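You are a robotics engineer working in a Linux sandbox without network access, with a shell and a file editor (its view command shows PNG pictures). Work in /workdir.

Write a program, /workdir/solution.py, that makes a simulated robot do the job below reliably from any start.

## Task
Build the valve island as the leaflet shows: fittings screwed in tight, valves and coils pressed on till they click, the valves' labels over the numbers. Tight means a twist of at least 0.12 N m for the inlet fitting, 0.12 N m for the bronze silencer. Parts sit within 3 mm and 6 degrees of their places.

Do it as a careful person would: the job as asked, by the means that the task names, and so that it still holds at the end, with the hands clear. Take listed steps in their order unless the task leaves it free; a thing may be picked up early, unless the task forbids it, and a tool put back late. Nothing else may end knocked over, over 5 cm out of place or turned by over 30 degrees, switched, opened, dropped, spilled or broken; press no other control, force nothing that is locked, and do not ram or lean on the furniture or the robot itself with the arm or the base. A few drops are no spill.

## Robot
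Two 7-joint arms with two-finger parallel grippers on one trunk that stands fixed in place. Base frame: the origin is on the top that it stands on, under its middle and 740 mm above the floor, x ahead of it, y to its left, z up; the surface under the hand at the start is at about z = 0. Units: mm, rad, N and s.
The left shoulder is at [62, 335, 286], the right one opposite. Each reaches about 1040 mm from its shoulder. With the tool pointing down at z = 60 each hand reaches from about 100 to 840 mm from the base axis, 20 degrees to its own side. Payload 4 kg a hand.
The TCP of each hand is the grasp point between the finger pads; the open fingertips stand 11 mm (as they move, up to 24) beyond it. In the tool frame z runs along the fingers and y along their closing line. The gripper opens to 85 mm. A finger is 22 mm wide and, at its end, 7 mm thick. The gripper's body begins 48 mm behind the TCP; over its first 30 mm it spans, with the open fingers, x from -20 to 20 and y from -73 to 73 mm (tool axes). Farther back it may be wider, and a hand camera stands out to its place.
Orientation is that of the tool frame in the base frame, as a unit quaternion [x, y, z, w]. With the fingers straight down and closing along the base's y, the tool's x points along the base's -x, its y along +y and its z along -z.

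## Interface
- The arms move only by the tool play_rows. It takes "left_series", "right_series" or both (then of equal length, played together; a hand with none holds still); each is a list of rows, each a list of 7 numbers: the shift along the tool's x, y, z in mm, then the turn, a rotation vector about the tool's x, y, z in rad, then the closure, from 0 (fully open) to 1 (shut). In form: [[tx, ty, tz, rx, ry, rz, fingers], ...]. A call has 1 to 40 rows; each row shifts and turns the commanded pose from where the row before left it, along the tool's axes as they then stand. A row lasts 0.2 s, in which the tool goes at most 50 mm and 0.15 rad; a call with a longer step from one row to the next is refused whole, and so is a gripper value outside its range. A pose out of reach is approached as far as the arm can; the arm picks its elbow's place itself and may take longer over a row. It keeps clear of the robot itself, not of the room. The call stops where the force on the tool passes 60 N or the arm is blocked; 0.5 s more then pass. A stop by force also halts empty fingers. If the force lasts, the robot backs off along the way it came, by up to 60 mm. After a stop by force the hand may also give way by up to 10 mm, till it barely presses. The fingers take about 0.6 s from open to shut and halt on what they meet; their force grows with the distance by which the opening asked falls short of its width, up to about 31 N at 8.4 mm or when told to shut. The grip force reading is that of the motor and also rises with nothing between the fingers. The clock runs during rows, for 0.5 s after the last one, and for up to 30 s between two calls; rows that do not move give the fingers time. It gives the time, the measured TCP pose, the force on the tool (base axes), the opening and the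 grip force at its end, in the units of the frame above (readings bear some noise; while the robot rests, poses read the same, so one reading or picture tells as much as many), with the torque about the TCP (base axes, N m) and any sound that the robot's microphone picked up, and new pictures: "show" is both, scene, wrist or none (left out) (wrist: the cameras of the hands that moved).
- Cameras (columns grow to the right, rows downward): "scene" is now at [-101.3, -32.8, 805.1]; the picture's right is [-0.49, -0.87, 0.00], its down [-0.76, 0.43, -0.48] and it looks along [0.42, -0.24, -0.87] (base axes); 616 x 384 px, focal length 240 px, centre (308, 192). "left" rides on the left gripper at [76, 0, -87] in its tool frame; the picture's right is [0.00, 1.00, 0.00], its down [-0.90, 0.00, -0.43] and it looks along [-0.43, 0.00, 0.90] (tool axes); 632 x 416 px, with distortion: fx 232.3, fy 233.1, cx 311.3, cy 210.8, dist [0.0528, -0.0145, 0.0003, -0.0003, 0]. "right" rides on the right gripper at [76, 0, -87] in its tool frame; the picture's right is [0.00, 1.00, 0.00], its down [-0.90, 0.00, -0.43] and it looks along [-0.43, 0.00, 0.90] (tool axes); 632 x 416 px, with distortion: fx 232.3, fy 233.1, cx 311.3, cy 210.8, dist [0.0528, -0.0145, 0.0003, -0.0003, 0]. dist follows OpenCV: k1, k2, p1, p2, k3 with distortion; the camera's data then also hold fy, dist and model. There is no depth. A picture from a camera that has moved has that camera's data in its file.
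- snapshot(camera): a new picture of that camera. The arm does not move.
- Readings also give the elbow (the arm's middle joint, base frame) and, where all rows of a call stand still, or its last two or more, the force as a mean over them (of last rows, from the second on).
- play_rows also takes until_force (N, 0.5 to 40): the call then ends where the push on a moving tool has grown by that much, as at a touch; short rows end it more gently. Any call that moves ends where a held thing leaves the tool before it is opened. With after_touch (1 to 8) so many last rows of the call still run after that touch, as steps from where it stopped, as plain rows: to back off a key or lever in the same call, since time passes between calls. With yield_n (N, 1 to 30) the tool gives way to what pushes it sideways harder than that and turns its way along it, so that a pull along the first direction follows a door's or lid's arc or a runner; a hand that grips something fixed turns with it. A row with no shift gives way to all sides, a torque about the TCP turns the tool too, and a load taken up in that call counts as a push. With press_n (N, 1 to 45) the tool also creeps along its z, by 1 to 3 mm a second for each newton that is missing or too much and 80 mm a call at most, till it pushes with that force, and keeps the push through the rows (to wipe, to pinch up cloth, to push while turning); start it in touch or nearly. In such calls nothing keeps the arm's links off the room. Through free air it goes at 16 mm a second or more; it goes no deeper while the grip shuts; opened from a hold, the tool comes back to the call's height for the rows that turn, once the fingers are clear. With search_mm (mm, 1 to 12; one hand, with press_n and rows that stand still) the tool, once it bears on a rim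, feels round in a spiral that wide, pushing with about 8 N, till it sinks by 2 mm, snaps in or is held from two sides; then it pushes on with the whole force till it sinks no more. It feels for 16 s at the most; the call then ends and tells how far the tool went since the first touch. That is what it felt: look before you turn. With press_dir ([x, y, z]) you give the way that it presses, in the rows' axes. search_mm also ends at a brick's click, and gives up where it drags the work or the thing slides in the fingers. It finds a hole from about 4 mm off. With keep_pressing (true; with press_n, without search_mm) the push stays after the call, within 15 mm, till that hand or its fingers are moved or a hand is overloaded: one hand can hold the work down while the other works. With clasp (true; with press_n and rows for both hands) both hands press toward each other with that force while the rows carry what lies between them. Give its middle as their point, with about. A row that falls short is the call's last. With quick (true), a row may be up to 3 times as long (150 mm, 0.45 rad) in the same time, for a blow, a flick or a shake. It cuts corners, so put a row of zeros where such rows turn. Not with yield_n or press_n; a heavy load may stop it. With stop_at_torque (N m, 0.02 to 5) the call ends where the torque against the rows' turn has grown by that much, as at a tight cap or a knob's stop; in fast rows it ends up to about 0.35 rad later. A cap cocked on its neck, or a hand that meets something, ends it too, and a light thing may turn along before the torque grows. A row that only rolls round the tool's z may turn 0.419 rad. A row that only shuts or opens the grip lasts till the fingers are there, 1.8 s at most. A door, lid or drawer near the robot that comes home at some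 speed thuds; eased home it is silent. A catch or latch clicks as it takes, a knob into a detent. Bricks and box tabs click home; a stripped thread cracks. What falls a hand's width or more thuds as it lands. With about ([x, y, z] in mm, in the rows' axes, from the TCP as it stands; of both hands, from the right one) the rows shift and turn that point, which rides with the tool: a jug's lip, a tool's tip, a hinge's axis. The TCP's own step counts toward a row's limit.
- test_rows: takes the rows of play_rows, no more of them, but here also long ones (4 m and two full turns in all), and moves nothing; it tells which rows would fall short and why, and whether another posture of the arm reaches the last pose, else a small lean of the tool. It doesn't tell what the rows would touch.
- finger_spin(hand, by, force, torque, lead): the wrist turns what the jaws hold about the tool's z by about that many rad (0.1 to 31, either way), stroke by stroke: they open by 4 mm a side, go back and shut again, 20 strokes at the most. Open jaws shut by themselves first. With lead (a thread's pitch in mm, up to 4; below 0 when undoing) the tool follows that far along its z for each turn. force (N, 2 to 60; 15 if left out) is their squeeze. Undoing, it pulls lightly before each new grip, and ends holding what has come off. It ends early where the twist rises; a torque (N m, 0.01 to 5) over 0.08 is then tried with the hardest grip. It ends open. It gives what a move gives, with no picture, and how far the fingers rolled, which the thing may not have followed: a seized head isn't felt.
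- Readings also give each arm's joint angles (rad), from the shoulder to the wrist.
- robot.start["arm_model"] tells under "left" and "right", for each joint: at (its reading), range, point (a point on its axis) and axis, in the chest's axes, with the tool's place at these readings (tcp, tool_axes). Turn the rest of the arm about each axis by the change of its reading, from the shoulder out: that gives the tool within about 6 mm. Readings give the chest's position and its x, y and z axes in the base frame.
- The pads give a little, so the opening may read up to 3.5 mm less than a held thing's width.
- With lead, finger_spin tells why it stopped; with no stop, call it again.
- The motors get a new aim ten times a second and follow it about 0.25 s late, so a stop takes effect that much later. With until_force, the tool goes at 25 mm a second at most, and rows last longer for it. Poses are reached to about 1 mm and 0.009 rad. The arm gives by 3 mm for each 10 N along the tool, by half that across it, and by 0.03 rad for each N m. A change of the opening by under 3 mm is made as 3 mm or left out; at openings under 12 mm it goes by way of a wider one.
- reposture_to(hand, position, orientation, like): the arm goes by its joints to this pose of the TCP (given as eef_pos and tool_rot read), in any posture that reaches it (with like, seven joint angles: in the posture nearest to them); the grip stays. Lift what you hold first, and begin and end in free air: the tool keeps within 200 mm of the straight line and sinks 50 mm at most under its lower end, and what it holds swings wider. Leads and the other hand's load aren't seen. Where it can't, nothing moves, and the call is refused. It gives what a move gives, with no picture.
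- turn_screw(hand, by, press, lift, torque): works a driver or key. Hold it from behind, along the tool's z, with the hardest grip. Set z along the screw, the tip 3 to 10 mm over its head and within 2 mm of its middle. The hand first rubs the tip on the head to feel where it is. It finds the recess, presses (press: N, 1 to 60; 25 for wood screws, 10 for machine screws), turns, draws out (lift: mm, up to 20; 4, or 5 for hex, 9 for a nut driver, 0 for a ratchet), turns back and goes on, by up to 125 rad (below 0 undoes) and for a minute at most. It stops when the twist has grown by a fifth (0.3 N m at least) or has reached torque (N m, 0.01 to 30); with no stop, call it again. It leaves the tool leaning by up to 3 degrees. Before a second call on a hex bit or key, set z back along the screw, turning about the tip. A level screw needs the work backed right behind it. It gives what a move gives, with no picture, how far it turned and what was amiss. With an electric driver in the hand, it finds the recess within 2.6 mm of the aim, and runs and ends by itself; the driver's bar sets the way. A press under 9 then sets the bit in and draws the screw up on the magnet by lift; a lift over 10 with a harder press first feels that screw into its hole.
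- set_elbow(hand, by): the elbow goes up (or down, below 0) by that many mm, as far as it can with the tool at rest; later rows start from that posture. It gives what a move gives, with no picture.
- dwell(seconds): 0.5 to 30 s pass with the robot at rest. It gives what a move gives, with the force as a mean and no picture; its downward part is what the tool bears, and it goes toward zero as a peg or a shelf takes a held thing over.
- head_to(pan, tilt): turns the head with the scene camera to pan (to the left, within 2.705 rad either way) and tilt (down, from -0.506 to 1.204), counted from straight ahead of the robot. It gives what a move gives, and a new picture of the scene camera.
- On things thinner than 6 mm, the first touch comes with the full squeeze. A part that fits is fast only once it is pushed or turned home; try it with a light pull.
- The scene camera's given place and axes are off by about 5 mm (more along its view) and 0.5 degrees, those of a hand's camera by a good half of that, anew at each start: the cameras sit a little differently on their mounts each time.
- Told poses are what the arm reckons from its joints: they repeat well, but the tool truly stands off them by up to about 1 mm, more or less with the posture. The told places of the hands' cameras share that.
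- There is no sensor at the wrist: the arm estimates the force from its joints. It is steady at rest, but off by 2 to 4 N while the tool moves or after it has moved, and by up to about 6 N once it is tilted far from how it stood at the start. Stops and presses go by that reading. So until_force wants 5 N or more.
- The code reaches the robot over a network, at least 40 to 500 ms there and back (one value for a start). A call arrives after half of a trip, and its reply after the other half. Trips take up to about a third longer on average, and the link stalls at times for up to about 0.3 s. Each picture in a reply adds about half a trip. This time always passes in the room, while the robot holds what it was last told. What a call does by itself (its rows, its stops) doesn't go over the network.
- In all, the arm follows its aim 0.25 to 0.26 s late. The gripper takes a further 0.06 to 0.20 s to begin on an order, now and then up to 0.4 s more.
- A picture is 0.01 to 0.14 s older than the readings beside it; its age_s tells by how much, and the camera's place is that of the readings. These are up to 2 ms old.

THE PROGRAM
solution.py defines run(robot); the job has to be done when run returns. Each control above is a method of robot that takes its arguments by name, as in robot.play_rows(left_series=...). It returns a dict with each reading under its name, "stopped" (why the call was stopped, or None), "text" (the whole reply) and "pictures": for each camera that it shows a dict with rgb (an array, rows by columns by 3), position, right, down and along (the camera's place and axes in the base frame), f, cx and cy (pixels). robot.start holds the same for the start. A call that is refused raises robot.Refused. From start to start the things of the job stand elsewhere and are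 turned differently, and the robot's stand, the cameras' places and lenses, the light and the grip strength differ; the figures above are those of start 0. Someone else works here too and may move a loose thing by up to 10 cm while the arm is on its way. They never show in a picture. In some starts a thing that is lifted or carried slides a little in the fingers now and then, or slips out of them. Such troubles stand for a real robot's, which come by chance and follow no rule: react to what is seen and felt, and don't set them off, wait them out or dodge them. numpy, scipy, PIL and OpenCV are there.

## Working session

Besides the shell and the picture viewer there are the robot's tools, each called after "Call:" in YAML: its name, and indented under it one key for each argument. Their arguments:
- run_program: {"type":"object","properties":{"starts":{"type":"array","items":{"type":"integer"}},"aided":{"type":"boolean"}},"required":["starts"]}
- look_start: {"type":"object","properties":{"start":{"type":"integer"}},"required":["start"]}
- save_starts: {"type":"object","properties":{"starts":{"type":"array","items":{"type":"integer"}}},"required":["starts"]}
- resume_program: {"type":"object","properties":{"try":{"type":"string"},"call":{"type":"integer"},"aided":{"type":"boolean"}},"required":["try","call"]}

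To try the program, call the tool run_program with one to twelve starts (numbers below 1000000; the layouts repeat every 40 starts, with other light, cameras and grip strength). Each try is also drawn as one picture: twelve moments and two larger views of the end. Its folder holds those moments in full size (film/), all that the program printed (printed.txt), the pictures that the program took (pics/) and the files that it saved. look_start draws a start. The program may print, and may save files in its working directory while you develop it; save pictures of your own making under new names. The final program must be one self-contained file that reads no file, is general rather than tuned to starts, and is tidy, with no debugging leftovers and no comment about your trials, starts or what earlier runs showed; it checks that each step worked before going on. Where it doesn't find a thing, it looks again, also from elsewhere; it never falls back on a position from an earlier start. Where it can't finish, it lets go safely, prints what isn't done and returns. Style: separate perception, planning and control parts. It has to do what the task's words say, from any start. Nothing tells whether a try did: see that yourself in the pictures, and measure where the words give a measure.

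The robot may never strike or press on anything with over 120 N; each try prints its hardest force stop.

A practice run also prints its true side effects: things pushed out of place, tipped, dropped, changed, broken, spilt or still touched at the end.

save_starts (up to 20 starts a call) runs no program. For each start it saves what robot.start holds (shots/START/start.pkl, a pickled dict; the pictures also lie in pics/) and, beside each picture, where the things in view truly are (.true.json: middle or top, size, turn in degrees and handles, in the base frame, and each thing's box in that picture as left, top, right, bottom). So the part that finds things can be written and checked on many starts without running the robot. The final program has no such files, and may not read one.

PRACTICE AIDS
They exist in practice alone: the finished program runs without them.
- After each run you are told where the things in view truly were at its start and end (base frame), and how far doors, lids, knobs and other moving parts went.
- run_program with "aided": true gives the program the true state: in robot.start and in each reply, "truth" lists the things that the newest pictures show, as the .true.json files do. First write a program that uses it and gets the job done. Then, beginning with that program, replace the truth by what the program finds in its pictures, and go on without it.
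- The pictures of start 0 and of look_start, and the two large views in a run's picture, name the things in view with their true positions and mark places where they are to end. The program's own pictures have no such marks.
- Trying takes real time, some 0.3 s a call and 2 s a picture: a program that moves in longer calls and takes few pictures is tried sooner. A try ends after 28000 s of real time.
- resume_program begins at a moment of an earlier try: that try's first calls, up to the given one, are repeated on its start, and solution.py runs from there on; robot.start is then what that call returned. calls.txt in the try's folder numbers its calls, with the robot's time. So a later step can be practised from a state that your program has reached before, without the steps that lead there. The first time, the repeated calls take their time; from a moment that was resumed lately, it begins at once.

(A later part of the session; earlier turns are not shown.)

```bash
cd /workdir && export OMP_NUM_THREADS=1 && (nohup python3 tmp/c11.py > tmp/c11.out 2>&1 &) ; cat dev/p0_basics.py dev/p1_shapes.py dev/p2_things.py
```

```text
"""Builds the valve island: fittings screwed in, valves and coils pressed on.

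The parts of this file, in order: geometry, shapes, perception, planning, control, the job.
Units are mm, rad and N. A pose is a 4 x 4 matrix that maps a thing's frame into the base frame.
"""
from collections import Counter, namedtuple
from contextlib import suppress
from copy import copy
from functools import cached_property, lru_cache
from itertools import islice, product

import cv2
import numpy as np
from scipy.ndimage import gaussian_filter
from scipy.sparse.csgraph import dijkstra
from scipy.spatial.transform import Rotation

# ======================================================================================
# Geometry
# ======================================================================================

X, Y, Z = np.eye(3)
DEG = np.pi / 180


def unit(v):
    v = np.asarray(v, float)
    return v / np.maximum(np.linalg.norm(v, axis=-1, keepdims=True), 1e-12)


def pose(axes=None, origin=(0, 0, 0)):
    T = np.eye(4)
    if axes is not None:
        T[:3, :3] = axes
    T[:3, 3] = origin
    return T


def shift(x=0.0, y=0.0, z=0.0):
    return pose(None, (x, y, z))


def turn(axis, angle):
    return pose(cv2.Rodrigues(np.asarray(axis, float) * angle)[0])


def twist(motion):
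    """The pose for a shift (first three numbers) and a rotation vector (last three)."""
    motion = np.asarray(motion, float)
    return pose(cv2.Rodrigues(motion[3:].copy())[0], motion[:3])


def inverse(T):
    return pose(T[:3, :3].T, -T[:3, :3].T @ T[:3, 3])


def carry(T, points):
    return np.asarray(points, float) @ T[:3, :3].T + T[:3, 3]


def aim(z, x, origin=(0, 0, 0)):
    """The pose with this z axis whose x axis is nearest to x."""
    z = unit(z)
    x = unit(np.asarray(x, float) - z * np.dot(x, z))
    return pose(np.column_stack([x, np.cross(z, x), z]), origin)


def heading(angle):
    return np.array([np.cos(angle), np.sin(angle), 0.0])


def bearing(v):
    return float(np.arctan2(v[1], v[0]))


def rotation_between(A, B):
    """The rotation vector, in A's axes, that turns pose A into pose B."""
    return Rotation.from_matrix(A[:3, :3].T @ B[:3, :3]).as_rotvec()


def angle_between(A, B):
    return float(np.linalg.norm(rotation_between(A, B)))


def distance(A, B):
    return float(np.linalg.norm(A[:3, 3] - B[:3, 3]))


def blend(A, B, share):
    """The pose that share of the way from A to B."""
    T = A @ turn(rotation_between(A, B), share)
    T[:3, 3] = A[:3, 3] + share * (B[:3, 3] - A[:3, 3])
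    return T


def raised(T, height):
    return shift(z=height) @ T


def ground(centre, reach, spacing, z=0.0):
    """A square grid of points on a level."""
    steps = np.arange(-reach, reach + spacing / 2, spacing)
    return np.stack(np.meshgrid(centre[0] + steps, centre[1] + steps, z, indexing="ij"), -1)[:, :, 0]


def lattice(*spans):
    """All the rows of values from minus to plus each span's reach, in that span's steps."""
    return np.array(list(product(*(np.arange(-reach, reach + step / 2, step) for reach, step in spans))))


def wrap(angle):
    return (angle + np.pi) % (2 * np.pi) - np.pi


# ======================================================================================
# Shapes: what the things look like and how much room they take
# ======================================================================================

class Solid:
    """A convex piece between two level rings of corners, each in anticlockwise order."""

    def __init__(self, low, high, paint=None, smooth=False, top_paint=None, lines="all"):
        """lines tells which of its edges pictures are searched for: all, outline, top or none."""
        self.low, self.high = np.asarray(low, float), np.asarray(high, float)
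        self.paint, self.top_paint, self.smooth, self.lines = paint, top_paint, smooth, lines
        self.sides = unit(np.cross(np.roll(self.low, -1, 0) - self.low, self.high - self.low))
        self.normals = np.vstack([self.sides, -Z, Z])
        self.offsets = np.r_[(self.sides * self.low).sum(1), -self.low[0, 2], self.high[0, 2]]

    def edges(self):
        """Each edge's two ends, the normals of its two faces, and whether it is a crease."""
        for k, side in enumerate(self.sides):
            following, crease = (k + 1) % len(self.sides), self.lines != "outline"
            if self.lines != "none":
                yield self.high[k], self.high[following], side, Z, crease
            if self.lines in ("all", "outline"):
                yield self.low[k], self.low[following], side, -Z, crease
                yield self.low[k], self.high[k], side, self.sides[k - 1], crease and not self.smooth

    def skin(self, spacing):
        """Points spread evenly over the faces, each with its normal and its paint."""
        height = self.high[0, 2] - self.low[0, 2]
        lengths = np.linalg.norm(np.roll(self.low, -1, 0) - self.low, axis=1)
        marks = np.r_[0, np.cumsum(lengths)]
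        for way, share in product(marks[-1] * middles(marks[-1], spacing), middles(height, spacing)):
            k = np.searchsorted(marks, way) - 1
            ring = self.low + share * (self.high - self.low)
            step = (ring[(k + 1) % len(ring)] - ring[k]) * (way - marks[k]) / lengths[k]
            yield ring[k] + step, self.sides[k], self.paint
        top_paint = self.paint if self.top_paint is None else self.top_paint
        for ring, normal, paint in ((self.low, -Z, self.paint), (self.high, Z, top_paint)):
            start, size = ring.min(0), np.ptp(ring, axis=0)
            for a, b in product(middles(size[0], spacing), middles(size[1], spacing)):
                point = start + size * (a, b, 0)
                if (self.normals @ point - self.offsets).max() < 1e-6:
                    yield point, normal, paint


def middles(length, spacing):
    """The middles, as shares of a length, of its equal pieces of about that spacing."""
    count = max(1, int(length / spacing + 0.537))
    return (np.arange(count) + 0.5) / count


def circle(radius, z, at=(0, 0), corners=20):
    angles = np.arange(corners) * 2 * np.pi / corners
    return np.column_stack([at[0] + radius * np.cos(angles), at[1] + radius * np.sin(angles),
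                            np.full(corners, z)])


def rectangle(xs, ys, z):
    (left, right), (near, far) = sorted(xs), sorted(ys)
    return [(left, near, z), (right, near, z), (right, far, z), (left, far, z)]


def box(xs, ys, zs, paint=None, **style):
    return Solid(*(rectangle(xs, ys, z) for z in zs), paint, **style)


def centred_box(length, width, zs, paint=None, **style):
    return box((-length / 2, length / 2), (-width / 2, width / 2), zs, paint, **style)


def rod(radii, zs, paint=None, at=(0, 0), **style):
    radii = np.broadcast_to(radii, 2)
    return Solid(circle(radii[0], zs[0], at), circle(radii[1], zs[1], at), paint, True, **style)


def hexagon(flats, zs, paint):
    return Solid(*(circle(flats / np.sqrt(3), z, corners=6) for z in zs), paint)


class Shape:
    """Solids in one frame, with rings drawn on their top faces and spots of other paint."""

    def __init__(self, solids, rings=(), spots=(), spacing=2.5, grain=4.0):
        self.solids = solids
        self.normals = np.vstack([solid.normals for solid in solids])
        self.offsets = np.concatenate([solid.offsets for solid in solids])
        self.starts = np.cumsum([0] + [len(solid.offsets) for solid in solids[:-1]])
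        self.corners = np.vstack([ring for solid in solids for ring in (solid.low, solid.high)])
        self.middle = (self.corners.min(0) + self.corners.max(0)) / 2
        self.radius = np.linalg.norm(self.corners - self.middle, axis=1).max()
        edges = [edge for solid in solids for edge in solid.edges()]
        edges += [(a, b, Z, Z, True) for ring in rings for a, b in zip(ring, np.roll(ring, -1, 0))]
        marks = [(a + share * (b - a), unit(b - a), first, second, crease)
                 for a, b, first, second, crease in edges
                 for share in middles(np.linalg.norm(b - a), spacing)]
        if marks:
            self.edge, self.tangent, self.first, self.second, self.crease = map(np.array, zip(*marks))
        marks = [(*mark, k) for k, solid in enumerate(solids) if solid.paint for mark in solid.skin(grain) if mark[2]]
        if marks:
            outer = self.depth(np.array([mark[0] + 0.3 * mark[1] for mark in marks])) > 0
            marks = [mark for mark, keep in zip(marks, outer) if keep] + [(*spot, len(solids)) for spot in spots]
            self.skin, self.facing, self.paint, self.piece = map(np.array, zip(*marks))

    def depth(self, points):
        """About how far each point is outside the shape; below zero inside it."""
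        heights = points @ self.normals.T - self.offsets
        return np.maximum.reduceat(heights, self.starts, axis=-1).min(-1)

    def hides(self, points, eye, margin=-0.15):
        """Whether the shape, grown by the margin, is in the way from the eye to each point."""
        room = self.offsets + margin - self.normals @ eye
        rate = (points - eye) @ self.normals.T
        share = room / np.where(np.abs(rate) < 1e-9, 1e-9, rate)
        enter = np.maximum.reduceat(np.where(rate < -1e-9, share, 0), self.starts, axis=1)
        leave = np.minimum.reduceat(np.where(rate < -1e-9, 1, share), self.starts, axis=1)
        return (enter < np.minimum(leave, 1)).any(1)

    def edges_seen(self, eye):
        """The indices of the edge points that show from this eye."""
        sight = eye - self.edge
        first, second = (sight * self.first).sum(1) > 0, (sight * self.second).sum(1) > 0
        index = np.flatnonzero((first ^ second) | (self.crease & first))
        return index[~self.hides(self.edge[index], eye)]

    def outline_seen(self, eye, gap):
        """Points that show from this eye just outside the shape's outline."""
        sight = unit(eye - self.edge)
        first, second = (sight * self.first).sum(1), (sight * self.second).sum(1)
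        outward = unit(np.abs(second)[:, None] * self.first + np.abs(first)[:, None] * self.second)
        beyond = (self.edge + gap * outward - 60 * sight)[first * second < 0]
        return beyond[~self.hides(beyond, eye, gap / 2)]

    def skin_seen(self, eye):
        """The indices of the surface points that show from this eye, and their weights.

        A point counts by how squarely it shows, and for more on a small piece.
        """
        square = (unit(eye - self.skin) * self.facing).sum(1)
        index = np.flatnonzero(square > 0.15)
        index = index[~self.hides(self.skin[index], eye)]
        areas = np.bincount(self.piece[index], square[index])
        return index, square[index] / np.sqrt(areas[self.piece[index]] + 3)


# --- The work -------------------------------------------------------------------------
# The manifold's frame: origin on the bench under its middle, x away from the numbers,
# y towards the inlet. A part's frame: origin under its foot, z up as it is fitted; a
# valve's label is at its -x end.

DECK = 30.0
PIN_X, PIN_HEIGHT = (-20.0, 8.0), 6.5
STATION_Y = [38.0 * (2.5 - k) for k in range(6)]
INLET_PORT, EXHAUST_PORTS = (0.0, 143.0), [(25.0, -143.0), (-25.0, -143.0)]
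RACK_TOP, RACK_HOLES = 12.0, [(0.0, y) for y in (-55.0, 0.0, 55.0)]
VALVE_TOP, STEM_TOP, STEM_X = 26.0, 47.0, 26.0
COIL_HEIGHT = 22.0
THREAD = 8.0

# The leaflet: the valves from station 1 to 6, each with its number of stems.
VALVE_ROW = [("red", 2), ("white", 1), ("blue", 2), ("yellow", 1), ("green", 1), ("orange", 2)]

MANIFOLD = Shape(
    [centred_box(90, 326, (0, DECK), "pale", lines="top"), centred_box(96, 356, (0, 6), lines="none")]
    + [rod((4.0, 3.3), (DECK, DECK + PIN_HEIGHT - 0.3), None, at, lines="outline")
       for at in product(PIN_X, STATION_Y)],
    rings=[circle(6.7, DECK - 0.9, at) for at in [INLET_PORT] + EXHAUST_PORTS], spacing=4, grain=12)
RACK = Shape(
    [centred_box(36, 156, (0, RACK_TOP), "slate", lines="top"), centred_box(40, 176, (0, 3), lines="none")],
    rings=[circle(6.8, RACK_TOP, at) for at in RACK_HOLES], spacing=3, grain=8)
VALVE_BODY = Shape([centred_box(82, 20, (0, VALVE_TOP))], spacing=1000)


class Kind:
    """A sort of part.

    rests lists its poses on the bench, and guises those of them that look different;
    mark is the solid whose paint tells it best.
    """

    def __init__(self, name, family, shape, mark, rests, paints, stems=()):
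        self.name, self.family, self.shape, self.mark = name, family, shape, mark
        self.rests, self.paints, self.stems = rests, paints, stems
        self.guises = rests[:2] if len(stems) == 2 else rests
        self.mark_middle = (mark.low.mean(0) + mark.high.mean(0)) / 2

    def turned_guises(self, step):
        """Each guise at every bearing that looks different, so many degrees apart, with the guise's number."""
        for number, resting in enumerate(self.guises):
            is_round = self.family != "valve" and rest_of(resting) != "lying"
            for yaw in [0] if is_round else np.arange(0, 360, step) * DEG:
                yield number, yaw, turn(Z, yaw) @ resting


def rest_of(T):
    return "upright" if T[2, 2] > 0.7 else "inverted" if T[2, 2] < -0.7 else "lying"


def in_rack(T):
    return rest_of(T) == "upright" and 1 < T[2, 3] < RACK_TOP


def valve_kind(colour, count):
    """Either end may have the label, so they have no paint; the stems mirror the body."""
    paint, stems = "pale" if colour == "white" else colour, (STEM_X, -STEM_X)[:count]
    solids = [centred_box(82, 20, (0, 8), "pale"), centred_box(82, 20, (8, VALVE_TOP), paint)]
    solids += [centred_box(83, 17, (10, 24), lines="none")]
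    solids += [rod(4.4, (VALVE_TOP, STEM_TOP - 1), f"pale {paint}", (x, 0), lines="outline") for x in stems]
    lying = [shift(z=10) @ turn(X, side * 90 * DEG) @ shift(z=-17) for side in (1, -1)]
    return Kind(colour + " valve", "valve", Shape(solids), solids[1], [np.eye(4)] + lying, (paint,), stems)


def fitting_kind(name, nut_paint, head, droop, paints):
    solids = [rod(6, (0, THREAD), "bronze", lines="outline"), hexagon(20, (THREAD, 20), nut_paint)] + head
    lying = shift(z=11.5) @ turn(Y, 90 * DEG + droop) @ shift(z=-20)
    on_head = shift(z=head[-1].high[0, 2]) @ turn(X, np.pi)
    return Kind(name, "fitting", Shape(solids, spacing=2, grain=3.5), head[-1], [np.eye(4), lying, on_head], paints)


def coil_kind():
    ring = [(point, Z, "pale mat") for point in circle(7.4, COIL_HEIGHT, corners=12)]
    bore = [(point, Z, "dark") for point in circle(2.5, COIL_HEIGHT, corners=5)]
    solids = [rod(10.7, (0, COIL_HEIGHT), "dark slate", top_paint="", lines="outline"),
              rod(11.05, (13.5, 18.5), "bronze pale", top_paint="", lines="none")]
    shape = Shape(solids, [circle(9.45, COIL_HEIGHT), circle(5.45, COIL_HEIGHT)], ring + bore, 2, 4.4)
    lying = shift(z=10.7) @ turn(Y, 90 * DEG) @ shift(z=-COIL_HEIGHT / 2)
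    on_head = shift(z=COIL_HEIGHT) @ turn(X, np.pi)
    return Kind("coil", "coil", shape, solids[0], [np.eye(4), lying, on_head], ("dark", "pale bronze"))


VALVES = [valve_kind(colour, count) for colour, count in VALVE_ROW]
INLET = fitting_kind("inlet fitting", "pale slate", [rod(9.5, (20, 32), "pale"), rod(9.7, (32, 36), "blue")],
                     0.0, ("pale", "blue"))
SILENCER = fitting_kind("silencer", "bronze", [rod((8.7, 7.7), (20, 43.5), "bronze")], 7 * DEG, ("bronze",))
COIL = coil_kind()

Seat = namedtuple("Seat", "name kind place")
"""Where a part belongs, in the manifold's frame."""

# The seats in the order of the leaflet's steps.
SEATS = [
    Seat("inlet fitting", INLET, shift(*INLET_PORT, DECK - THREAD)),
    *(Seat(f"silencer {k + 1}", SILENCER, shift(*port, DECK - THREAD)) for k, port in enumerate(EXHAUST_PORTS)),
    *(Seat(f"{kind.name} at station {k + 1}", kind, shift(0, STATION_Y[k], DECK)) for k, kind in enumerate(VALVES)),
    *(Seat(f"{'rear' if x > 0 else 'front'} coil at station {k + 1}", COIL, shift(x, STATION_Y[k], DECK + VALVE_TOP))
      for k, kind in enumerate(VALVES) for x in kind.stems),
]
NEEDED = Counter(seat.kind for seat in SEATS)


# --- The robot ------------------------------------------------------------------------

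HANDS = ("left", "right")
FULL_OPENING = 85
HAND_CAMERA = aim((-0.430, 0, 0.903), Y, (76.35, 0, -86.8))
PALM = [box((-20, 20), (-45, 45), (-95, -47)), rod(41, (-170, -88)),
        box((-57, -30), (-20, 20), (-118, -73))]
CAMERA_BODY = [box((67, 104), (-14, 14), (-112, -73)), box((35, 91), (-47, 47), (-162, -132))]
MAST_RINGS = np.linspace(rectangle((-40, 15), (-17, 17), 110), rectangle((-150, -65), (-17, 17), 650), 5)
MAST = Shape([rod(53, (0, 48)), rod(47, (48, 66)), box((-125, 75), (-29, 29), (86, 110)),
              *map(Solid, MAST_RINGS, MAST_RINGS[1:])], spacing=1000)
COLUMN = Shape([rod(48, (0, 335))], spacing=1000)


def finger_reach(width):
    """How far the fingertips stand beyond the TCP at this opening."""
    return np.sqrt(57.5 ** 2 - (width / 2 - 5.5) ** 2) - 33.0


def fingers(width, pieces):
    """Boxes for both fingers; a piece is its half width, its span outward and its span up."""
    tip = finger_reach(width)
    return [box((-half, half), side * (width / 2 + np.array(out)), (tip - up[1], tip - up[0]))
            for side in (1, -1) for half, out, up in pieces]


@lru_cache(maxsize=None)
def finger_outline(width):
    """The fingers and the palm without the linkage, which hides little of a held part."""
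    pieces = [(11, (0, 7), (0, 37.5)), (7, (7, 13), (7, 26)), (14, (4, 22), (26, 44))]
    return Shape(fingers(width, pieces) + PALM, spacing=1000)


@lru_cache(maxsize=None)
def hand_solids(width):
    solids, tip, gap = list(finger_outline(width).solids), finger_reach(width), width / 2
    for side in (1, -1):
        knuckle = side * np.array([15, 62 + gap / 7])
        solids += [box((-19, 19), (side * max(gap - 14, 3), side * (gap + 16)), (-92, tip - 40)),
                   box((-13, 13), knuckle, (-96, tip - 82)),
                   Solid(rectangle((-13, 13), knuckle, tip - 82),
                         rectangle((-13, 13), (side * (gap + 8), side * (gap + 32)), tip - 44))]
    return solids


@lru_cache(maxsize=None)
def hand_outline(width):
    """The hand as it blocks its own camera."""
    return Shape(hand_solids(width), spacing=1000)


def pads(width):
    """The finger pads as the hand's camera sees them."""
    solids = []
    for pad in fingers(width, [(10.8, (0.1, 6.8), (4.0, 38.0))]):
        tip = pad.high * (0.7, 1, 1) + (0, 0, 3.0)
        solids += [pad, Solid(pad.high, tip, lines="outline")]
    return Shape(solids, spacing=2)


def ball_angles(turns, sign):
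    """The angles about z, y and z that make up these rotations; the middle one has that sign."""
    return np.column_stack([np.arctan2(sign * turns[:, 1, 2], sign * turns[:, 0, 2]),
                            sign * np.arccos(np.clip(turns[:, 2, 2], -1, 1)),
                            np.arctan2(sign * turns[:, 2, 1], -sign * turns[:, 2, 0])])


class Arm:
    """The kinematics of one arm, for many postures at once."""

    LINKS = ((0, 1, 48), (1, 3, 52), (3, 5, 48), (5, 6, 44), (6, 7, 95))

    def __init__(self, model, chest):
        self.at = np.array(model["at"])
        self.limits = np.array(model["range"])
        self.points = carry(chest, model["point"])
        self.axes = unit(np.array(model["axis"]) @ chest[:3, :3].T)
        x, _, z = model["tool_axes"]
        self.tool = chest @ aim(z, x, model["tcp"])
        self.foot = self.points[0] * (1, 1, 0)
        (tool,), (points,), (axes,) = self.forward(np.zeros(7))
        self.signs = np.sign(axes.sum(1))
        self.shoulder = self.foot + Z * points[1, 2]
        self.lengths = np.diff([points[1, 2], points[3, 2], points[5, 2], tool[2, 3]])
        self.mounting = tool[:3, :3]

    def forward(self, joints):
        """The tool poses, and the points and directions of the joints' axes."""
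        joints = np.atleast_2d(joints)
        R, t = np.broadcast_to(np.eye(3), (len(joints), 3, 3)), np.zeros((len(joints), 3))
        points, axes = [], []
        for point, axis, angle in zip(self.points, self.axes, (joints - self.at).T[:, :, None, None]):
            points.append(R @ point + t)
            axes.append(R @ axis)
            K = np.cross(np.eye(3), axis)
            R = R @ (np.eye(3) + np.sin(angle) * K + (1 - np.cos(angle)) * (K @ K))
            t = points[-1] - R @ point
        T = np.tile(np.eye(4), (len(joints), 1, 1))
        T[:, :3, :3], T[:, :3, 3] = R, t
        return T @ self.tool, np.stack(points, 1), np.stack(axes, 1)

    def backward(self, tools, swivel, wrist):
        """The joint angles for tool poses, not numbers where those are too far or too near.

        swivel is the elbow's angle from its highest place, wrist the sign of the wrist's bend.
        """
        upper, fore, hand = self.lengths
        span = tools[:, :3, 3] - hand * tools[:, :3, 2] - self.shoulder
        far, along = np.linalg.norm(span, axis=1, keepdims=True), unit(span)
        cosine = (upper ** 2 + far ** 2 - fore ** 2) / (2 * upper * far)
        cosine = np.where(np.abs(cosine) < 1, cosine, np.nan)
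        up, swivel = unit(Z - along * along[:, 2:]), np.reshape(swivel, (-1, 1))
        out = up * np.cos(swivel) + np.cross(along, up) * np.sin(swivel)
        first = along * cosine + out * np.sqrt(1 - cosine ** 2)
        second, hinge = (span - upper * first) / fore, np.cross(out, along)
        above, below = (np.stack([np.cross(hinge, link), hinge, link], -1) for link in (first, second))
        rest = below.transpose(0, 2, 1) @ tools[:, :3, :3] @ self.mounting.T
        return self.signs * np.column_stack([
            ball_angles(above, np.where(above[:, 2, 0] < 0, 1, -1)),
            np.arccos(np.clip((first * second).sum(1), -1, 1)), ball_angles(rest, wrist)])

    def swivel(self, joints):
        """The elbow's angle from its highest place."""
        points = self.forward(joints)[1][0]
        along, elbow = unit(points[5] - points[1]), points[3] - points[1]
        up = unit(Z - along * along[2])
        return np.arctan2(elbow @ np.cross(along, up), elbow @ up)

    def allows(self, joints, slack):
        return ((joints > self.limits[:, 0] + slack) & (joints < self.limits[:, 1] - slack)).all(-1)

    def hanging(self, towards, reach, height, roll):
        """The posture with the tool pointing down at that bearing, reach and height from the foot."""
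        tool = aim(-Z, Y, self.foot + reach * heading(towards) + height * Z)
        return np.r_[self.backward(tool[None], 0, 1)[0, :6], roll]

    def parked(self, joints):
        """The posture in which the arm waits, out at its own side."""
        return self.hanging(np.sign(self.foot[1]) * 125 * DEG, 330, 360, np.clip(joints[6], -2.5, 2.5))

    @cached_property
    def vias(self):
        """High postures by way of which the arm may get from one posture to another."""
        return [self.hanging(towards * DEG, reach, height, 0) for towards in range(-140, 141, 35)
                for reach, height in ((170, 380), (360, 360), (330, 180), (520, 360))]

    def outline(self, joints, margin):
        """The links, and last the hand, as shapes with their poses."""
        (tool,), (points,), _ = self.forward(joints)
        points = np.vstack([self.foot, points[1:], tool[:3, 3] - 60 * tool[:3, 2]])
        return [(link_shape(round(np.linalg.norm(points[b] - points[a]), -1), radius + margin),
                 aim(points[b] - points[a], (0.6, 0.7, 0.01), points[a])) for a, b, radius in self.LINKS]


@lru_cache(maxsize=None)
def link_shape(length, radius):
    ends = [circle(1.05 * radius, z, corners=10) for z in (-radius, length + radius)]
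    return Shape([Solid(*ends, lines="none")])
```

```bash
cd /workdir && cat dev/p3_view.py
```

```text
# ======================================================================================
# Perception
# ======================================================================================

def cloud(paint, share, mean, spread, ties):
    """A cluster of a paint's colours (see View.colours), from its spreads and their correlations."""
    ab, av, bv = ties
    covariance = np.outer(spread, spread) * [[1, ab, av], [ab, 1, bv], [av, bv, 1]]
    return paint, share, mean, np.linalg.inv(np.linalg.cholesky(covariance))


PAINT_CLOUDS = [cloud(*row) for row in [
    ("mat", 3.86, (0.01, 0.0, 0.01), (0.02, 0.017, 0.065), (0.5, -0.1, 0.0)),
    ("mat", 0.14, (0.02, 0.01, -0.24), (0.023, 0.02, 0.13), (0.4, -0.1, 0.1)),
    ("mat", 0.05, (0.02, -0.01, -0.65), (0.03, 0.03, 0.25), (0.3, 0.0, 0.0)),
    ("pale", 1.1, (0.2, 0.08, 0.54), (0.027, 0.033, 0.242), (-0.5, -0.2, 0.5)),
    ("pale", 0.35, (0.1, -0.01, -0.3), (0.054, 0.04, 0.249), (0.4, 0.5, 0.6)),
    ("pale", 0.05, (0.32, -0.05, -0.04), (0.117, 0.127, 0.269), (-0.2, -0.2, 0.1)),
    ("dark", 0.53, (0.1, 0.06, -1.75), (0.094, 0.089, 0.275), (0.6, -0.5, -0.6)),
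    ("dark", 0.47, (0.15, -0.14, -1.08), (0.12, 0.116, 0.389), (-0.6, -0.2, 0.4)),
    ("slate", 0.25, (0.19, 0.15, -0.6), (0.025, 0.025, 0.17), (0.2, 0.0, 0.0)),
    ("bronze", 0.53, (0.39, -0.38, 0.07), (0.07, 0.104, 0.324), (-0.8, -0.5, 0.7)),
    ("bronze", 0.47, (0.26, -0.34, -0.5), (0.086, 0.14, 0.231), (-0.6, 0.0, 0.2)),
    ("red", 0.4, (1.07, 0.06, -0.13), (0.148, 0.048, 0.183), (-0.4, -0.3, 0.3)),
    ("red", 0.1, (0.89, -0.02, -0.89), (0.322, 0.052, 0.299), (-0.2, -0.4, 0.2)),
    ("blue", 0.44, (-0.16, 0.63, -0.05), (0.109, 0.081, 0.2), (-0.7, 0.3, -0.1)),
    ("blue", 0.16, (-0.21, 0.47, -0.62), (0.168, 0.203, 0.337), (-0.9, 0.4, -0.5)),
    ("yellow", 0.42, (0.4, -1.03, 0.21), (0.043, 0.259, 0.176), (-0.3, -0.1, 0.3)),
    ("yellow", 0.08, (0.34, -0.89, -0.6), (0.084, 0.391, 0.287), (-0.8, -0.3, 0.5)),
    ("green", 0.4, (-0.36, -0.22, -0.13), (0.119, 0.064, 0.156), (0.8, 0.3, 0.3)),
    ("green", 0.1, (-0.36, -0.26, -0.92), (0.198, 0.121, 0.298), (0.9, 0.6, 0.6)),
    ("orange", 0.41, (0.83, -0.46, 0.08), (0.065, 0.139, 0.167), (-0.7, -0.2, 0.3)),
    ("orange", 0.09, (0.74, -0.5, -0.79), (0.178, 0.231, 0.232), (-0.9, -0.3, 0.3)),
]]


def sample(image, pixels):
    """An image's values at fractional pixels, given in an array of any shape."""
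    flat = np.asarray(pixels, np.float32).reshape(-1, 2)
    rows = np.zeros((len(flat) // 1024 + 1, 1024, 2), np.float32)
    rows.reshape(-1, 2)[:len(flat)] = flat
    values = cv2.remap(image, rows, None, cv2.INTER_LINEAR, borderMode=cv2.BORDER_REPLICATE)
    return values.reshape(-1, *image.shape[2:])[:len(flat)].reshape(pixels.shape[:-1] + image.shape[2:])


class View:
    """A picture with its camera's pose and lens.

    robot and things list the shapes, each with its pose, that are known to block its sight.
    """

    def __init__(self, picture, camera, robot=(), things=(), known_mat=None):
        self.robot, self.things, self.known_mat = list(robot), list(things), known_mat
        self.rgb = np.asarray(picture["rgb"])[..., :3].astype(np.float32)
        self.camera, self.eye = camera, camera[:3, 3]
        self.focal = np.array([picture["f"], picture.get("fy", picture["f"])])
        self.centre = np.array([picture["cx"], picture["cy"]]) - 0.5
        self.lens = np.array(picture.get("dist", np.zeros(5)), float)
        self.size = np.array(self.rgb.shape[1::-1])
        self.tone = cv2.GaussianBlur(np.sqrt(self.rgb + 4), (0, 0), 0.6)

    def project(self, points):
        local = carry(inverse(self.camera), points)
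        flat = np.clip(local[..., :2] / np.maximum(local[..., 2:], 1e-3), -1.7, 1.7)
        x, y = flat[..., 0], flat[..., 1]
        k1, k2, p1, p2, k3 = self.lens
        r2 = np.minimum(x * x + y * y, 3.2)
        gain = 1 + r2 * (k1 + r2 * (k2 + r2 * k3))
        bent = np.stack([x * gain + 2 * p1 * x * y + p2 * (r2 + 2 * x * x),
                         y * gain + 2 * p2 * x * y + p1 * (r2 + 2 * y * y)], -1)
        return bent * self.focal + self.centre

    def scale(self, points):
        """Millimetres per pixel at these points."""
        return np.linalg.norm(np.asarray(points) - self.eye, axis=-1) / self.focal[0]

    def on_bench(self, points):
        """Where the lines of sight through these points meet the bench."""
        return self.eye + (points - self.eye) * self.eye[2] / np.maximum(self.eye[2] - points[..., 2:], 5)

    def frames(self, points, border=4):
        """Whether each point is in the picture."""
        pixels = self.project(points)
        return ((pixels > border) & (pixels < self.size - 1 - border)).all(-1)

    def shows(self, points, skip=None):
        """Whether each point is in the picture and behind no known thing."""
        seen, blockers = self.frames(points), [thing for thing in self.robot + self.things if thing[0] is not skip]
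        if blockers:
            offsets = np.array([carry(T, shape.middle) for shape, T in blockers]) - self.eye
            aside = (offsets ** 2).sum(1) - np.maximum(unit(points - self.eye) @ offsets.T, 0) ** 2
            near = seen[..., None] & (aside < [shape.radius ** 2 for shape, _ in blockers])
            for k in np.flatnonzero(near.reshape(-1, len(offsets)).any(0)):
                (shape, T), risk = blockers[k], near[..., k]
                seen[risk] &= ~shape.hides(carry(inverse(T), points[risk]), carry(inverse(T), self.eye), 0.4)
        return seen

    @cached_property
    def slopes(self):
        """Per pixel, the products of the tone's slopes across and down, summed over the colours."""
        across, down = (cv2.Sobel(self.tone, -1, *order, scale=1 / 8) for order in ((1, 0), (0, 1)))
        return np.dstack([(across * across).sum(2), (across * down).sum(2), (down * down).sum(2)])

    @cached_property
    def logs(self):
        """Per pixel, on a log scale: red to green, blue to green, brightness."""
        red, green, blue = np.log(cv2.GaussianBlur(self.rgb, (0, 0), 0.6) + 10).transpose(2, 0, 1)
        return np.dstack([red - green, blue - green, (red + green + blue) / 3])

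    @cached_property
    def mat(self):
        """The mat's colour; at first sight, the greenest that fills a good part of the picture."""
        logs, mat = self.logs[::6, ::6].reshape(-1, 3), self.known_mat
        if mat is None:
            lit = logs[logs[:, 2] > np.percentile(logs[:, 2], 90) - 1.1]
            mat = np.median(lit[lit[:, 0] <= np.percentile(lit[:, 0], 20)], 0)
        alike = logs[(np.abs(logs - mat) < (0.06, 0.06, 0.7)).all(1)]
        return np.median(alike, 0) if len(alike) > 200 else mat

    @cached_property
    def colours(self):
        """The logs against the mat's, with the unevenness of the light taken out."""
        colours = self.logs - self.mat
        coarse = colours[4::8, 4::8]
        on_mat = (np.abs(coarse) < (0.07, 0.07, 0.9)).all(2).astype(np.float32)
        light = cv2.GaussianBlur(on_mat * coarse[..., 2], (0, 0), 3) / (cv2.GaussianBlur(on_mat, (0, 0), 3) + 0.02)
        colours[..., 2] -= cv2.resize(light, tuple(self.size))
        return colours

    @cached_property
    def paints(self):
        """Per paint, a picture of how likely each pixel shows it."""
        odds = {}
        for paint, share, mean, inverse_spread in PAINT_CLOUDS:
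            miss = cv2.transform(self.colours - np.float32(mean), np.float32(inverse_spread))
            cloud = np.float32(share * np.linalg.det(inverse_spread)) / (1 + (miss * miss).sum(2) / 6) ** 4.5
            odds[paint] = odds.get(paint, 0) + cloud
        total = sum(odds.values()) + np.float32(1e-4)
        return {paint: cloud / total for paint, cloud in odds.items()}

    def likelihood(self, paints, pixels):
        """How likely each pixel shows one of these paints, given as words."""
        return sum(sample(self.paints[paint], pixels) for paint in set(paints.split()))


Edges = namedtuple("Edges", "index target normal weight")
FAINT = 0.45


def find_edges(view, shape, T, reach):
    """For each edge point that shows, the picture's edge within reach pixels across it."""
    index = shape.edges_seen(carry(inverse(T), view.eye))
    index = index[view.shows(carry(T, shape.edge[index]), skip=shape)]
    pixels = view.project(carry(T, shape.edge[index]))
    along = view.project(carry(T, shape.edge[index] + 0.5 * shape.tangent[index])) - pixels
    along = unit(along)
    normal = along[:, ::-1] * (1, -1)
    steps = np.arange(-np.ceil(2 * reach) - 2, np.ceil(2 * reach) + 3) * 0.5
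    lines = pixels[:, None] + steps[:, None] * normal[:, None]
    profile = sum(sample(view.tone, lines + side * along[:, None]) for side in (-0.8, 0, 0.8)) / 3
    slope = np.linalg.norm(profile[:, 2:] - profile[:, :-2], axis=2)
    before, at, after, steps = slope[:, :-2], slope[:, 1:-1], slope[:, 2:], steps[2:-2]
    worth = np.where((at >= before) & (at > after), at / (at + 0.6), 0) * np.exp(-(steps / reach) ** 2)
    best = np.arange(len(index)), worth.argmax(1)
    before, at, after = before[best], at[best], after[best]
    offset = steps[best[1]] + 0.25 * np.clip((after - before) / np.maximum(2 * at - before - after, 1e-6), -1, 1)
    weight = np.where(worth[best] > 0, at ** 2 / (at ** 2 + FAINT ** 2), 0)
    return Edges(index, pixels + offset[:, None] * normal, normal, weight)


def likeliest(view, shape, T, poses, count):
    """A few of the poses, all near T but well apart, that lay most of a shape's edges on the picture's."""
    edges = find_edges(view, shape, T, 1)
    if not len(edges.index):
        return [T]
    pixels = view.project(shape.edge[edges.index] @ poses[:, :3, :3].swapaxes(1, 2) + poses[:, None, :3, 3])
    across, down = edges.normal.T
    slope = (sample(view.slopes, pixels) * np.column_stack([across ** 2, 2 * across * down, down ** 2])).sum(-1)
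    scores, chosen = (slope / (slope + FAINT ** 2)).mean(1), []
    for _ in range(count):
        chosen.append(scores.argmax())
        scores[np.linalg.norm(pixels - pixels[chosen[-1]], axis=-1).mean(1) < 2] = -1
    return list(poses[chosen])


def edge_misses(view, shape, T, edges):
    return ((view.project(carry(T, shape.edge[edges.index])) - edges.target) * edges.normal).sum(1)


def settle(misses, weight, values, spread, tolerance):
    """One robust Gauss-Newton step; spread is how far each value is expected from zero."""
    base = misses(values)
    slopes = np.column_stack([(misses(values + 0.01 * step) - base) / 0.01 for step in np.diag(spread)])
    weight = weight / (1 + (base / tolerance) ** 2) ** 2
    normal = slopes.T @ (slopes * weight[:, None]) + np.eye(len(spread))
    return values - spread * np.linalg.solve(normal, slopes.T @ (weight * base) + values / spread)


def refine(pieces, posed, spread, reaches):
    """The pose that best lays shapes' edges on the pictures'.

    A piece is a view, a shape and the shape's place in the frame that is sought; posed maps
    free values, each expected within its spread of zero, to that frame's pose.
    """
    values, spread = np.zeros(len(spread)), np.array(spread, float)
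    for reach in reaches:
        found = [find_edges(view, shape, posed(values) @ place, reach) for view, shape, place in pieces]

        def misses(values):
            T = posed(values)
            return np.concatenate([edge_misses(view, shape, T @ place, edges)
                                   for (view, shape, place), edges in zip(pieces, found)])

        values = settle(misses, np.concatenate([edges.weight for edges in found]), values, spread, reach / 2)
    return posed(values)


def refine_resting(view, shape, T, reaches, rolls=False):
    """Refines a pose by sliding and swivelling it on its support, and maybe by rolling it."""
    middle = carry(T, shape.middle)

    def posed(values):
        moved = shift(*(middle + (*values[:2], 0))) @ turn(Z, values[2]) @ shift(*-middle) @ T
        return moved @ turn(Z, values[3]) if rolls else moved

    return refine([(view, shape, np.eye(4))], posed, (4, 4, 0.1, 0.3)[:3 + rolls], reaches)


def edge_fits(view, shape, T):
    """For each edge point that shows, how well the picture bears it out, from 0 to 1."""
    edges = find_edges(view, shape, T, 1.5)
    return edges.weight * np.exp(-(edge_misses(view, shape, T, edges) / 1.1) ** 2)


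def edge_support(view, shape, T):
    """The share of the shape's visible edges that the picture bears out."""
    fits = edge_fits(view, shape, T)
    return float(fits.mean()) if len(fits) else 0.0


def paint_agreement(view, shape, index, pixels):
    """How likely the pixels (one for each skin point, along the last axis) have one of that point's paints."""
    agreement = np.zeros(pixels.shape[:-1])
    for paints in set(shape.paint[index]):
        own = shape.paint[index] == paints
        agreement[..., own] = view.likelihood(paints, pixels[..., own, :])
    return agreement


class Sighting:
    """How well a picture bears out a part at a pose, each from 0 to 1.

    share is how much of it shows; paint and edge are how well its colours and edges agree;
    free is how much of what shows next to it, known things apart, is bare mat, and spill
    how much of that has the part's own paint.
    """

    def __init__(self, view, kind, T):
        self.kind, self.pose, shape = kind, T, kind.shape
        eye, self.scale = carry(inverse(T), view.eye), view.scale(carry(T, shape.middle))
        index, weight = shape.skin_seen(eye)
        points = carry(T, shape.skin[index])
        shown = weight * view.shows(points, skip=shape)
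        self.share = shown.sum() / max(weight.sum(), 1e-6)
        self.paint = shown @ paint_agreement(view, shape, index, view.project(points)) / max(shown.sum(), 1e-6)
        self.edge = edge_support(view, shape, T)
        beyond = view.on_bench(carry(T, shape.outline_seen(eye, 1.5 + 2.5 * self.scale)))
        beyond = view.project(beyond[view.shows(beyond, skip=shape)])
        self.free = (view.likelihood("mat", beyond).sum() + 3) / (len(beyond) + 4)
        self.spill = view.likelihood(kind.paints[0], beyond).sum() / (len(beyond) + 4)
        self.merit = self.paint ** 2 * self.edge * np.sqrt(self.free)
        agrees = self.paint > 0.6 and self.edge > 0.27 or self.paint > 0.4 and self.edge > 0.7
        self.credible = self.share > 0.5 and agrees
        self.convincing = (self.credible and self.share > 0.6 and self.free > 0.55 and self.spill < 0.17
                           and self.merit > 0.18)


def sight(view, kind, T, slack=3.0):
    """Fits a resting part to the picture, starting from a pose within about slack mm of its true one."""
    reach = np.clip(slack / view.scale(T[:3, 3]), 2, 5)
    T = refine_resting(view, kind.shape, T, (reach, reach, 0.7 * reach, 1.5))
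    rolls = kind.family == "fitting" and rest_of(T) == "lying"
    return Sighting(view, kind, refine_resting(view, kind.shape, best_roll(view, kind, T), (1.5, 1.2), rolls))


def best_roll(view, kind, T):
    """A part's pose, with a fitting's hexagon turned as it shows."""
    rolls = range(0, 60, 10) if kind.family == "fitting" else [0]
    return max((T @ turn(Z, roll * DEG) for roll in rolls), key=lambda rolled: edge_support(view, kind.shape, rolled))


@lru_cache(maxsize=None)
def nudges(radius):
    """Level moves that shift and swivel a part of that radius by a few mm."""
    return np.array([shift(x, y) @ turn(Z, arc / radius) for x, y, arc in lattice((8, 1), (8, 1), (4.5, 1.5))])


def likeliest_near(view, shape, T):
    """The likeliest poses of a resting thing within a few mm of this one."""
    middle = carry(T, shape.middle)
    return likeliest(view, shape, T, shift(*middle) @ nudges(shape.radius) @ shift(*-middle) @ T, 4)


def polished(view, seen):
    """The best fit within a few mm of a sighting."""
    return best_of([seen] + [sight(view, seen.kind, T, 0) for T in likeliest_near(view, seen.kind.shape, seen.pose)])


def best_sighting(view, kind, place):
    """The best way to see a part of this kind resting about this place, or None."""
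    shape, trials = kind.shape, []
    slides = (ground((0, 0), 4, 1) * (4.0 if kind.family == "valve" else 2.5)).reshape(-1, 1, 3)
    for rest, yaw, T in kind.turned_guises(15):
        T = shift(*(place - carry(T, shape.middle))[:2]) @ T
        eye = carry(inverse(T), view.eye)
        index, weight = (values[::1 + len(values) // 100] for values in shape.skin_seen(eye))
        inside = paint_agreement(view, shape, index, view.project(carry(T, shape.skin[index]) + slides))
        beyond = view.on_bench(carry(T, shape.outline_seen(eye, 5)[::4]))
        free = sample(view.paints["mat"], view.project(beyond + slides)).mean(1)
        scores = inside @ weight / weight.sum() * (0.6 + 0.4 * free)
        trials.append((scores.max(), rest, yaw, shift(*slides[scores.argmax(), 0]) @ T))
    trials.sort(key=lambda trial: -trial[0])
    chosen = []
    for score, rest, yaw, T in trials:
        fresh = all(rest != other[0] or abs(wrap(yaw - other[1])) > 20 * DEG for other in chosen)
        if fresh and score > max(0.35, 0.75 * trials[0][0]) and len(chosen) < 6:
            chosen.append((rest, yaw, T))
    best = best_of(sight(view, kind, T) for _, _, T in chosen)
    return polished(view, best) if best and best.credible else best


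def best_of(sightings):
    return max(filter(None, sightings), key=lambda seen: seen.merit, default=None)


def weakest_sighting(views, kind, T):
    return min((Sighting(view, kind, T) for view in views), key=lambda seen: seen.merit)


def sight_on_deck(views, kind, place, reach):
    """The best way to see in several pictures a part on the manifold's deck or pins, with its mark near a place."""
    slides, fits = np.array([shift(*step) for step in lattice((reach, 2), (reach, 2))]), []
    for (_, _, T), level in product(kind.turned_guises(10), (DECK, DECK + PIN_HEIGHT)):
        T = shift(*(place - carry(T, kind.mark_middle))[:2], level) @ T
        T, = likeliest(views[0], kind.shape, T, slides @ T, 1)
        fits.append(weakest_sighting(views, kind, refine_resting(views[0], kind.shape, T, (3, 2))))
    fits.sort(key=lambda seen: -seen.merit)
    return best_of(weakest_sighting(views, kind, polished(views[0], seen).pose) for seen in fits[:5])


def sight_anyhow(views, kind, place):
    """The best way to see in several pictures a part that is turned anyhow and has its mark about this place."""
    shape, mark = kind.shape, kind.mark_middle
    index = np.arange(0, len(shape.skin), 1 + len(shape.skin) // 120)
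    axes = unit([point for point in lattice((1, 0.4), (1, 0.4), (1, 0.4)) if np.abs(point).max() > 0.9])
    rolls = range(0, 360, 20) if kind.family == "valve" else [0]
    poses = np.array([aim(axis, Z, place) @ turn(Z, roll * DEG) @ shift(*-mark) for axis, roll in product(axes, rolls)])
    points = shape.skin[index] @ poses[:, :3, :3].swapaxes(1, 2) + poses[:, None, :3, 3]
    normals, slides = shape.facing[index] @ poses[:, :3, :3].swapaxes(1, 2), lattice((4, 4), (4, 4), (4, 4))
    scores = np.zeros((len(slides), len(poses)))
    for view in views:
        weight = np.maximum(normals @ unit(view.eye - place), 0) / np.sqrt(np.bincount(shape.piece)[shape.piece[index]])
        for row, slide in zip(scores, slides):
            row += (paint_agreement(view, shape, index, view.project(points + slide)) * weight).sum(1) / weight.sum(1)
    best, fits = scores.max(0), []
    for _ in range(10):
        k = best.argmax()
        best[np.einsum("nij,ij->n", poses[:, :3, :3], poses[k, :3, :3]) > 1 + 2 * np.cos(35 * DEG)] = -1
        T = shift(*slides[scores[:, k].argmax()]) @ poses[k]
        for reaches in ((5, 4, 3), (3, 2, 1.5)):
            pivot = best_roll(views[0], kind, T) @ shift(*shape.middle)
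            T = refine([(view, shape, np.eye(4)) for view in views],
                       lambda values: pivot @ twist(values) @ shift(*-shape.middle),
                       (4, 4, 4, 0.15, 0.15, 0.15), reaches)
        fits.append(weakest_sighting(views, kind, T))
    return best_of(fits)


def seeds(view, kind, grid, pixels, allowed):
    """The middles of the patches with the kind's paints, in a grid of points that show at these pixels."""
    blur = (8.0 if kind.family == "valve" else 5.0) / np.linalg.norm(grid[0, 1] - grid[0, 0])
    shares = [cv2.GaussianBlur(view.likelihood(paints, pixels) * allowed, (0, 0), blur) for paints in kind.paints]
    strength = sum(shares)
    mixed = np.min([cv2.GaussianBlur(share, (0, 0), blur) for share in shares], 0) > 0.025
    peaks = (strength >= cv2.dilate(strength, np.ones((7, 7)))) & (strength > 0.4) & mixed
    points, weights, middles = grid[strength > 0.25], strength[strength > 0.25], []
    for middle in grid[peaks][np.argsort(-strength[peaks])]:
        for _ in range(3):
            near = np.linalg.norm(points - middle, axis=1) < kind.shape.radius
            middle = np.average(points[near], 0, weights[near])
        if all(np.linalg.norm(middle - other) > 8 for other in middles):
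            middles.append(middle)
    return middles


def find_block(view, shape, centre, reach):
    """The likeliest pose of a long block of one paint within reach of a place, and its score (0 to 1)."""
    block, spacing = shape.solids[0], 5.0
    half = block.high.max(0)
    grid = ground(centre, reach + half[1], spacing, half[2])
    votes = (sample(view.paints[block.paint], view.project(grid)) - 0.5) * view.shows(grid, skip=shape)
    offsets, trials = ground((0, 0), spacing * (half[1] // spacing + 8), spacing), []
    for yaw in np.arange(-90, 90, 3) * DEG:
        outside = (np.abs(carry(turn(Z, -yaw), offsets)) - half)[..., :2].max(-1)
        inner, band = outside < 0, (outside >= 0) & (outside < 24)
        scores = cv2.filter2D(np.float32(votes), -1, inner / inner.sum() - band / band.sum(),
                              borderType=cv2.BORDER_CONSTANT)
        trials.append((shift(*grid.reshape(-1, 3)[scores.argmax(), :2]) @ turn(Z, yaw), float(scores.max())))
    return max(trials, key=lambda trial: trial[1])


def fit_block(view, shape, rough):
    """The exact pose of a block, whichever way round it lies, and how well its edges agree."""
    starts = [rough @ shift(x, y) for x, y in product((-7, 0, 7), (-9, 0, 9))]
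    near = max((refine_resting(view, shape, T, (5, 4, 3, 2)) for T in starts),
               key=lambda T: edge_support(view, shape, T))
    poses = [refine_resting(view, shape, near @ turn(Z, yaw), (4, 3, 2, 1.5, 1.2)) for yaw in (0, np.pi)]
    poses += [refine_resting(view, shape, start, (2, 1.5, 1.2))
              for T in poses for start in likeliest_near(view, shape, T)]
    return max(((T, edge_support(view, shape, T)) for T in poses), key=lambda fit: fit[1])


def label_evidence(view, kind, T):
    """Above zero where the picture has a coloured valve's label at its -x end, below at the other."""
    plain, painted = (next(np.array(mean[:2]) for paint, _, mean, _ in PAINT_CLOUDS if paint == wanted)
                      for wanted in ("pale", kind.paints[0]))
    for end in (-1, 1):
        points = carry(T, [(41 * end, y, z) for y in range(-5, 6, 2) for z in range(14, 21, 2)])
        square = unit(view.eye - points.mean(0)) @ T[:3, 0] * end
        if 12 * square / view.scale(points[0]) > 4 and view.shows(points, skip=kind.shape).all():
            hue = sample(view.colours, view.project(points))[:, :2].mean(0)
            tint = (hue - plain) @ (painted - plain) / np.sum((painted - plain) ** 2)
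            return end * float(np.clip((tint - 0.45) / 0.2, -1, 1))
    return 0.0


def stem_evidence(view, kind, T):
    """Above zero where the picture has a valve's only stem at its +x end, below at the other."""
    eye, evidence = carry(inverse(T), view.eye), 0.0
    for end in (-1, 1):
        points = carry(T, [(STEM_X * end, 0, z) for z in range(30, 45, 2)])
        behind = view.on_bench(points)
        free = view.shows(behind, skip=kind.shape) & ~VALVE_BODY.hides(carry(inverse(T), behind), eye, 2)
        pixels = view.project(points[free])
        evidence += end * (sample(view.paints["pale"], pixels) - sample(view.paints["mat"], pixels)).sum() / 6
    return float(evidence)


class HandCamera:
    """A hand's camera, whose true place on the hand is learnt from how it sees the open pads."""

    def __init__(self):
        self.place, self.pad_views, self.mat = HAND_CAMERA, [], None

    def learn(self, picture, width):
        if width < FULL_OPENING - 2 or len(self.pad_views) >= 4:
            return
        view, shape, told = View(picture, np.eye(4)), pads(width), inverse(HAND_CAMERA)
        self.pad_views.append((view, shape, np.eye(4)))

        def fitted(start):
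            return refine(self.pad_views, lambda values: twist(values) @ start,
                          (3, 3, 3, 0.002, 0.002, 0.002), (2.5, 2, 1.5, 1.2))

        def support(T):
            return sum(edge_support(view, shape, T) for view, shape, _ in self.pad_views)

        trials = np.array([shift(*offset) @ told for offset in lattice((7, 0.7), (7, 0.7), (14, 2))])
        starts = likeliest(view, shape, told, trials, 4) + [inverse(pose(HAND_CAMERA[:3, :3], self.place[:3, 3]))]
        self.place = inverse(max(map(fitted, starts), key=support))


def told_camera(picture):
    return aim(picture["along"], picture["right"], picture["position"])
```

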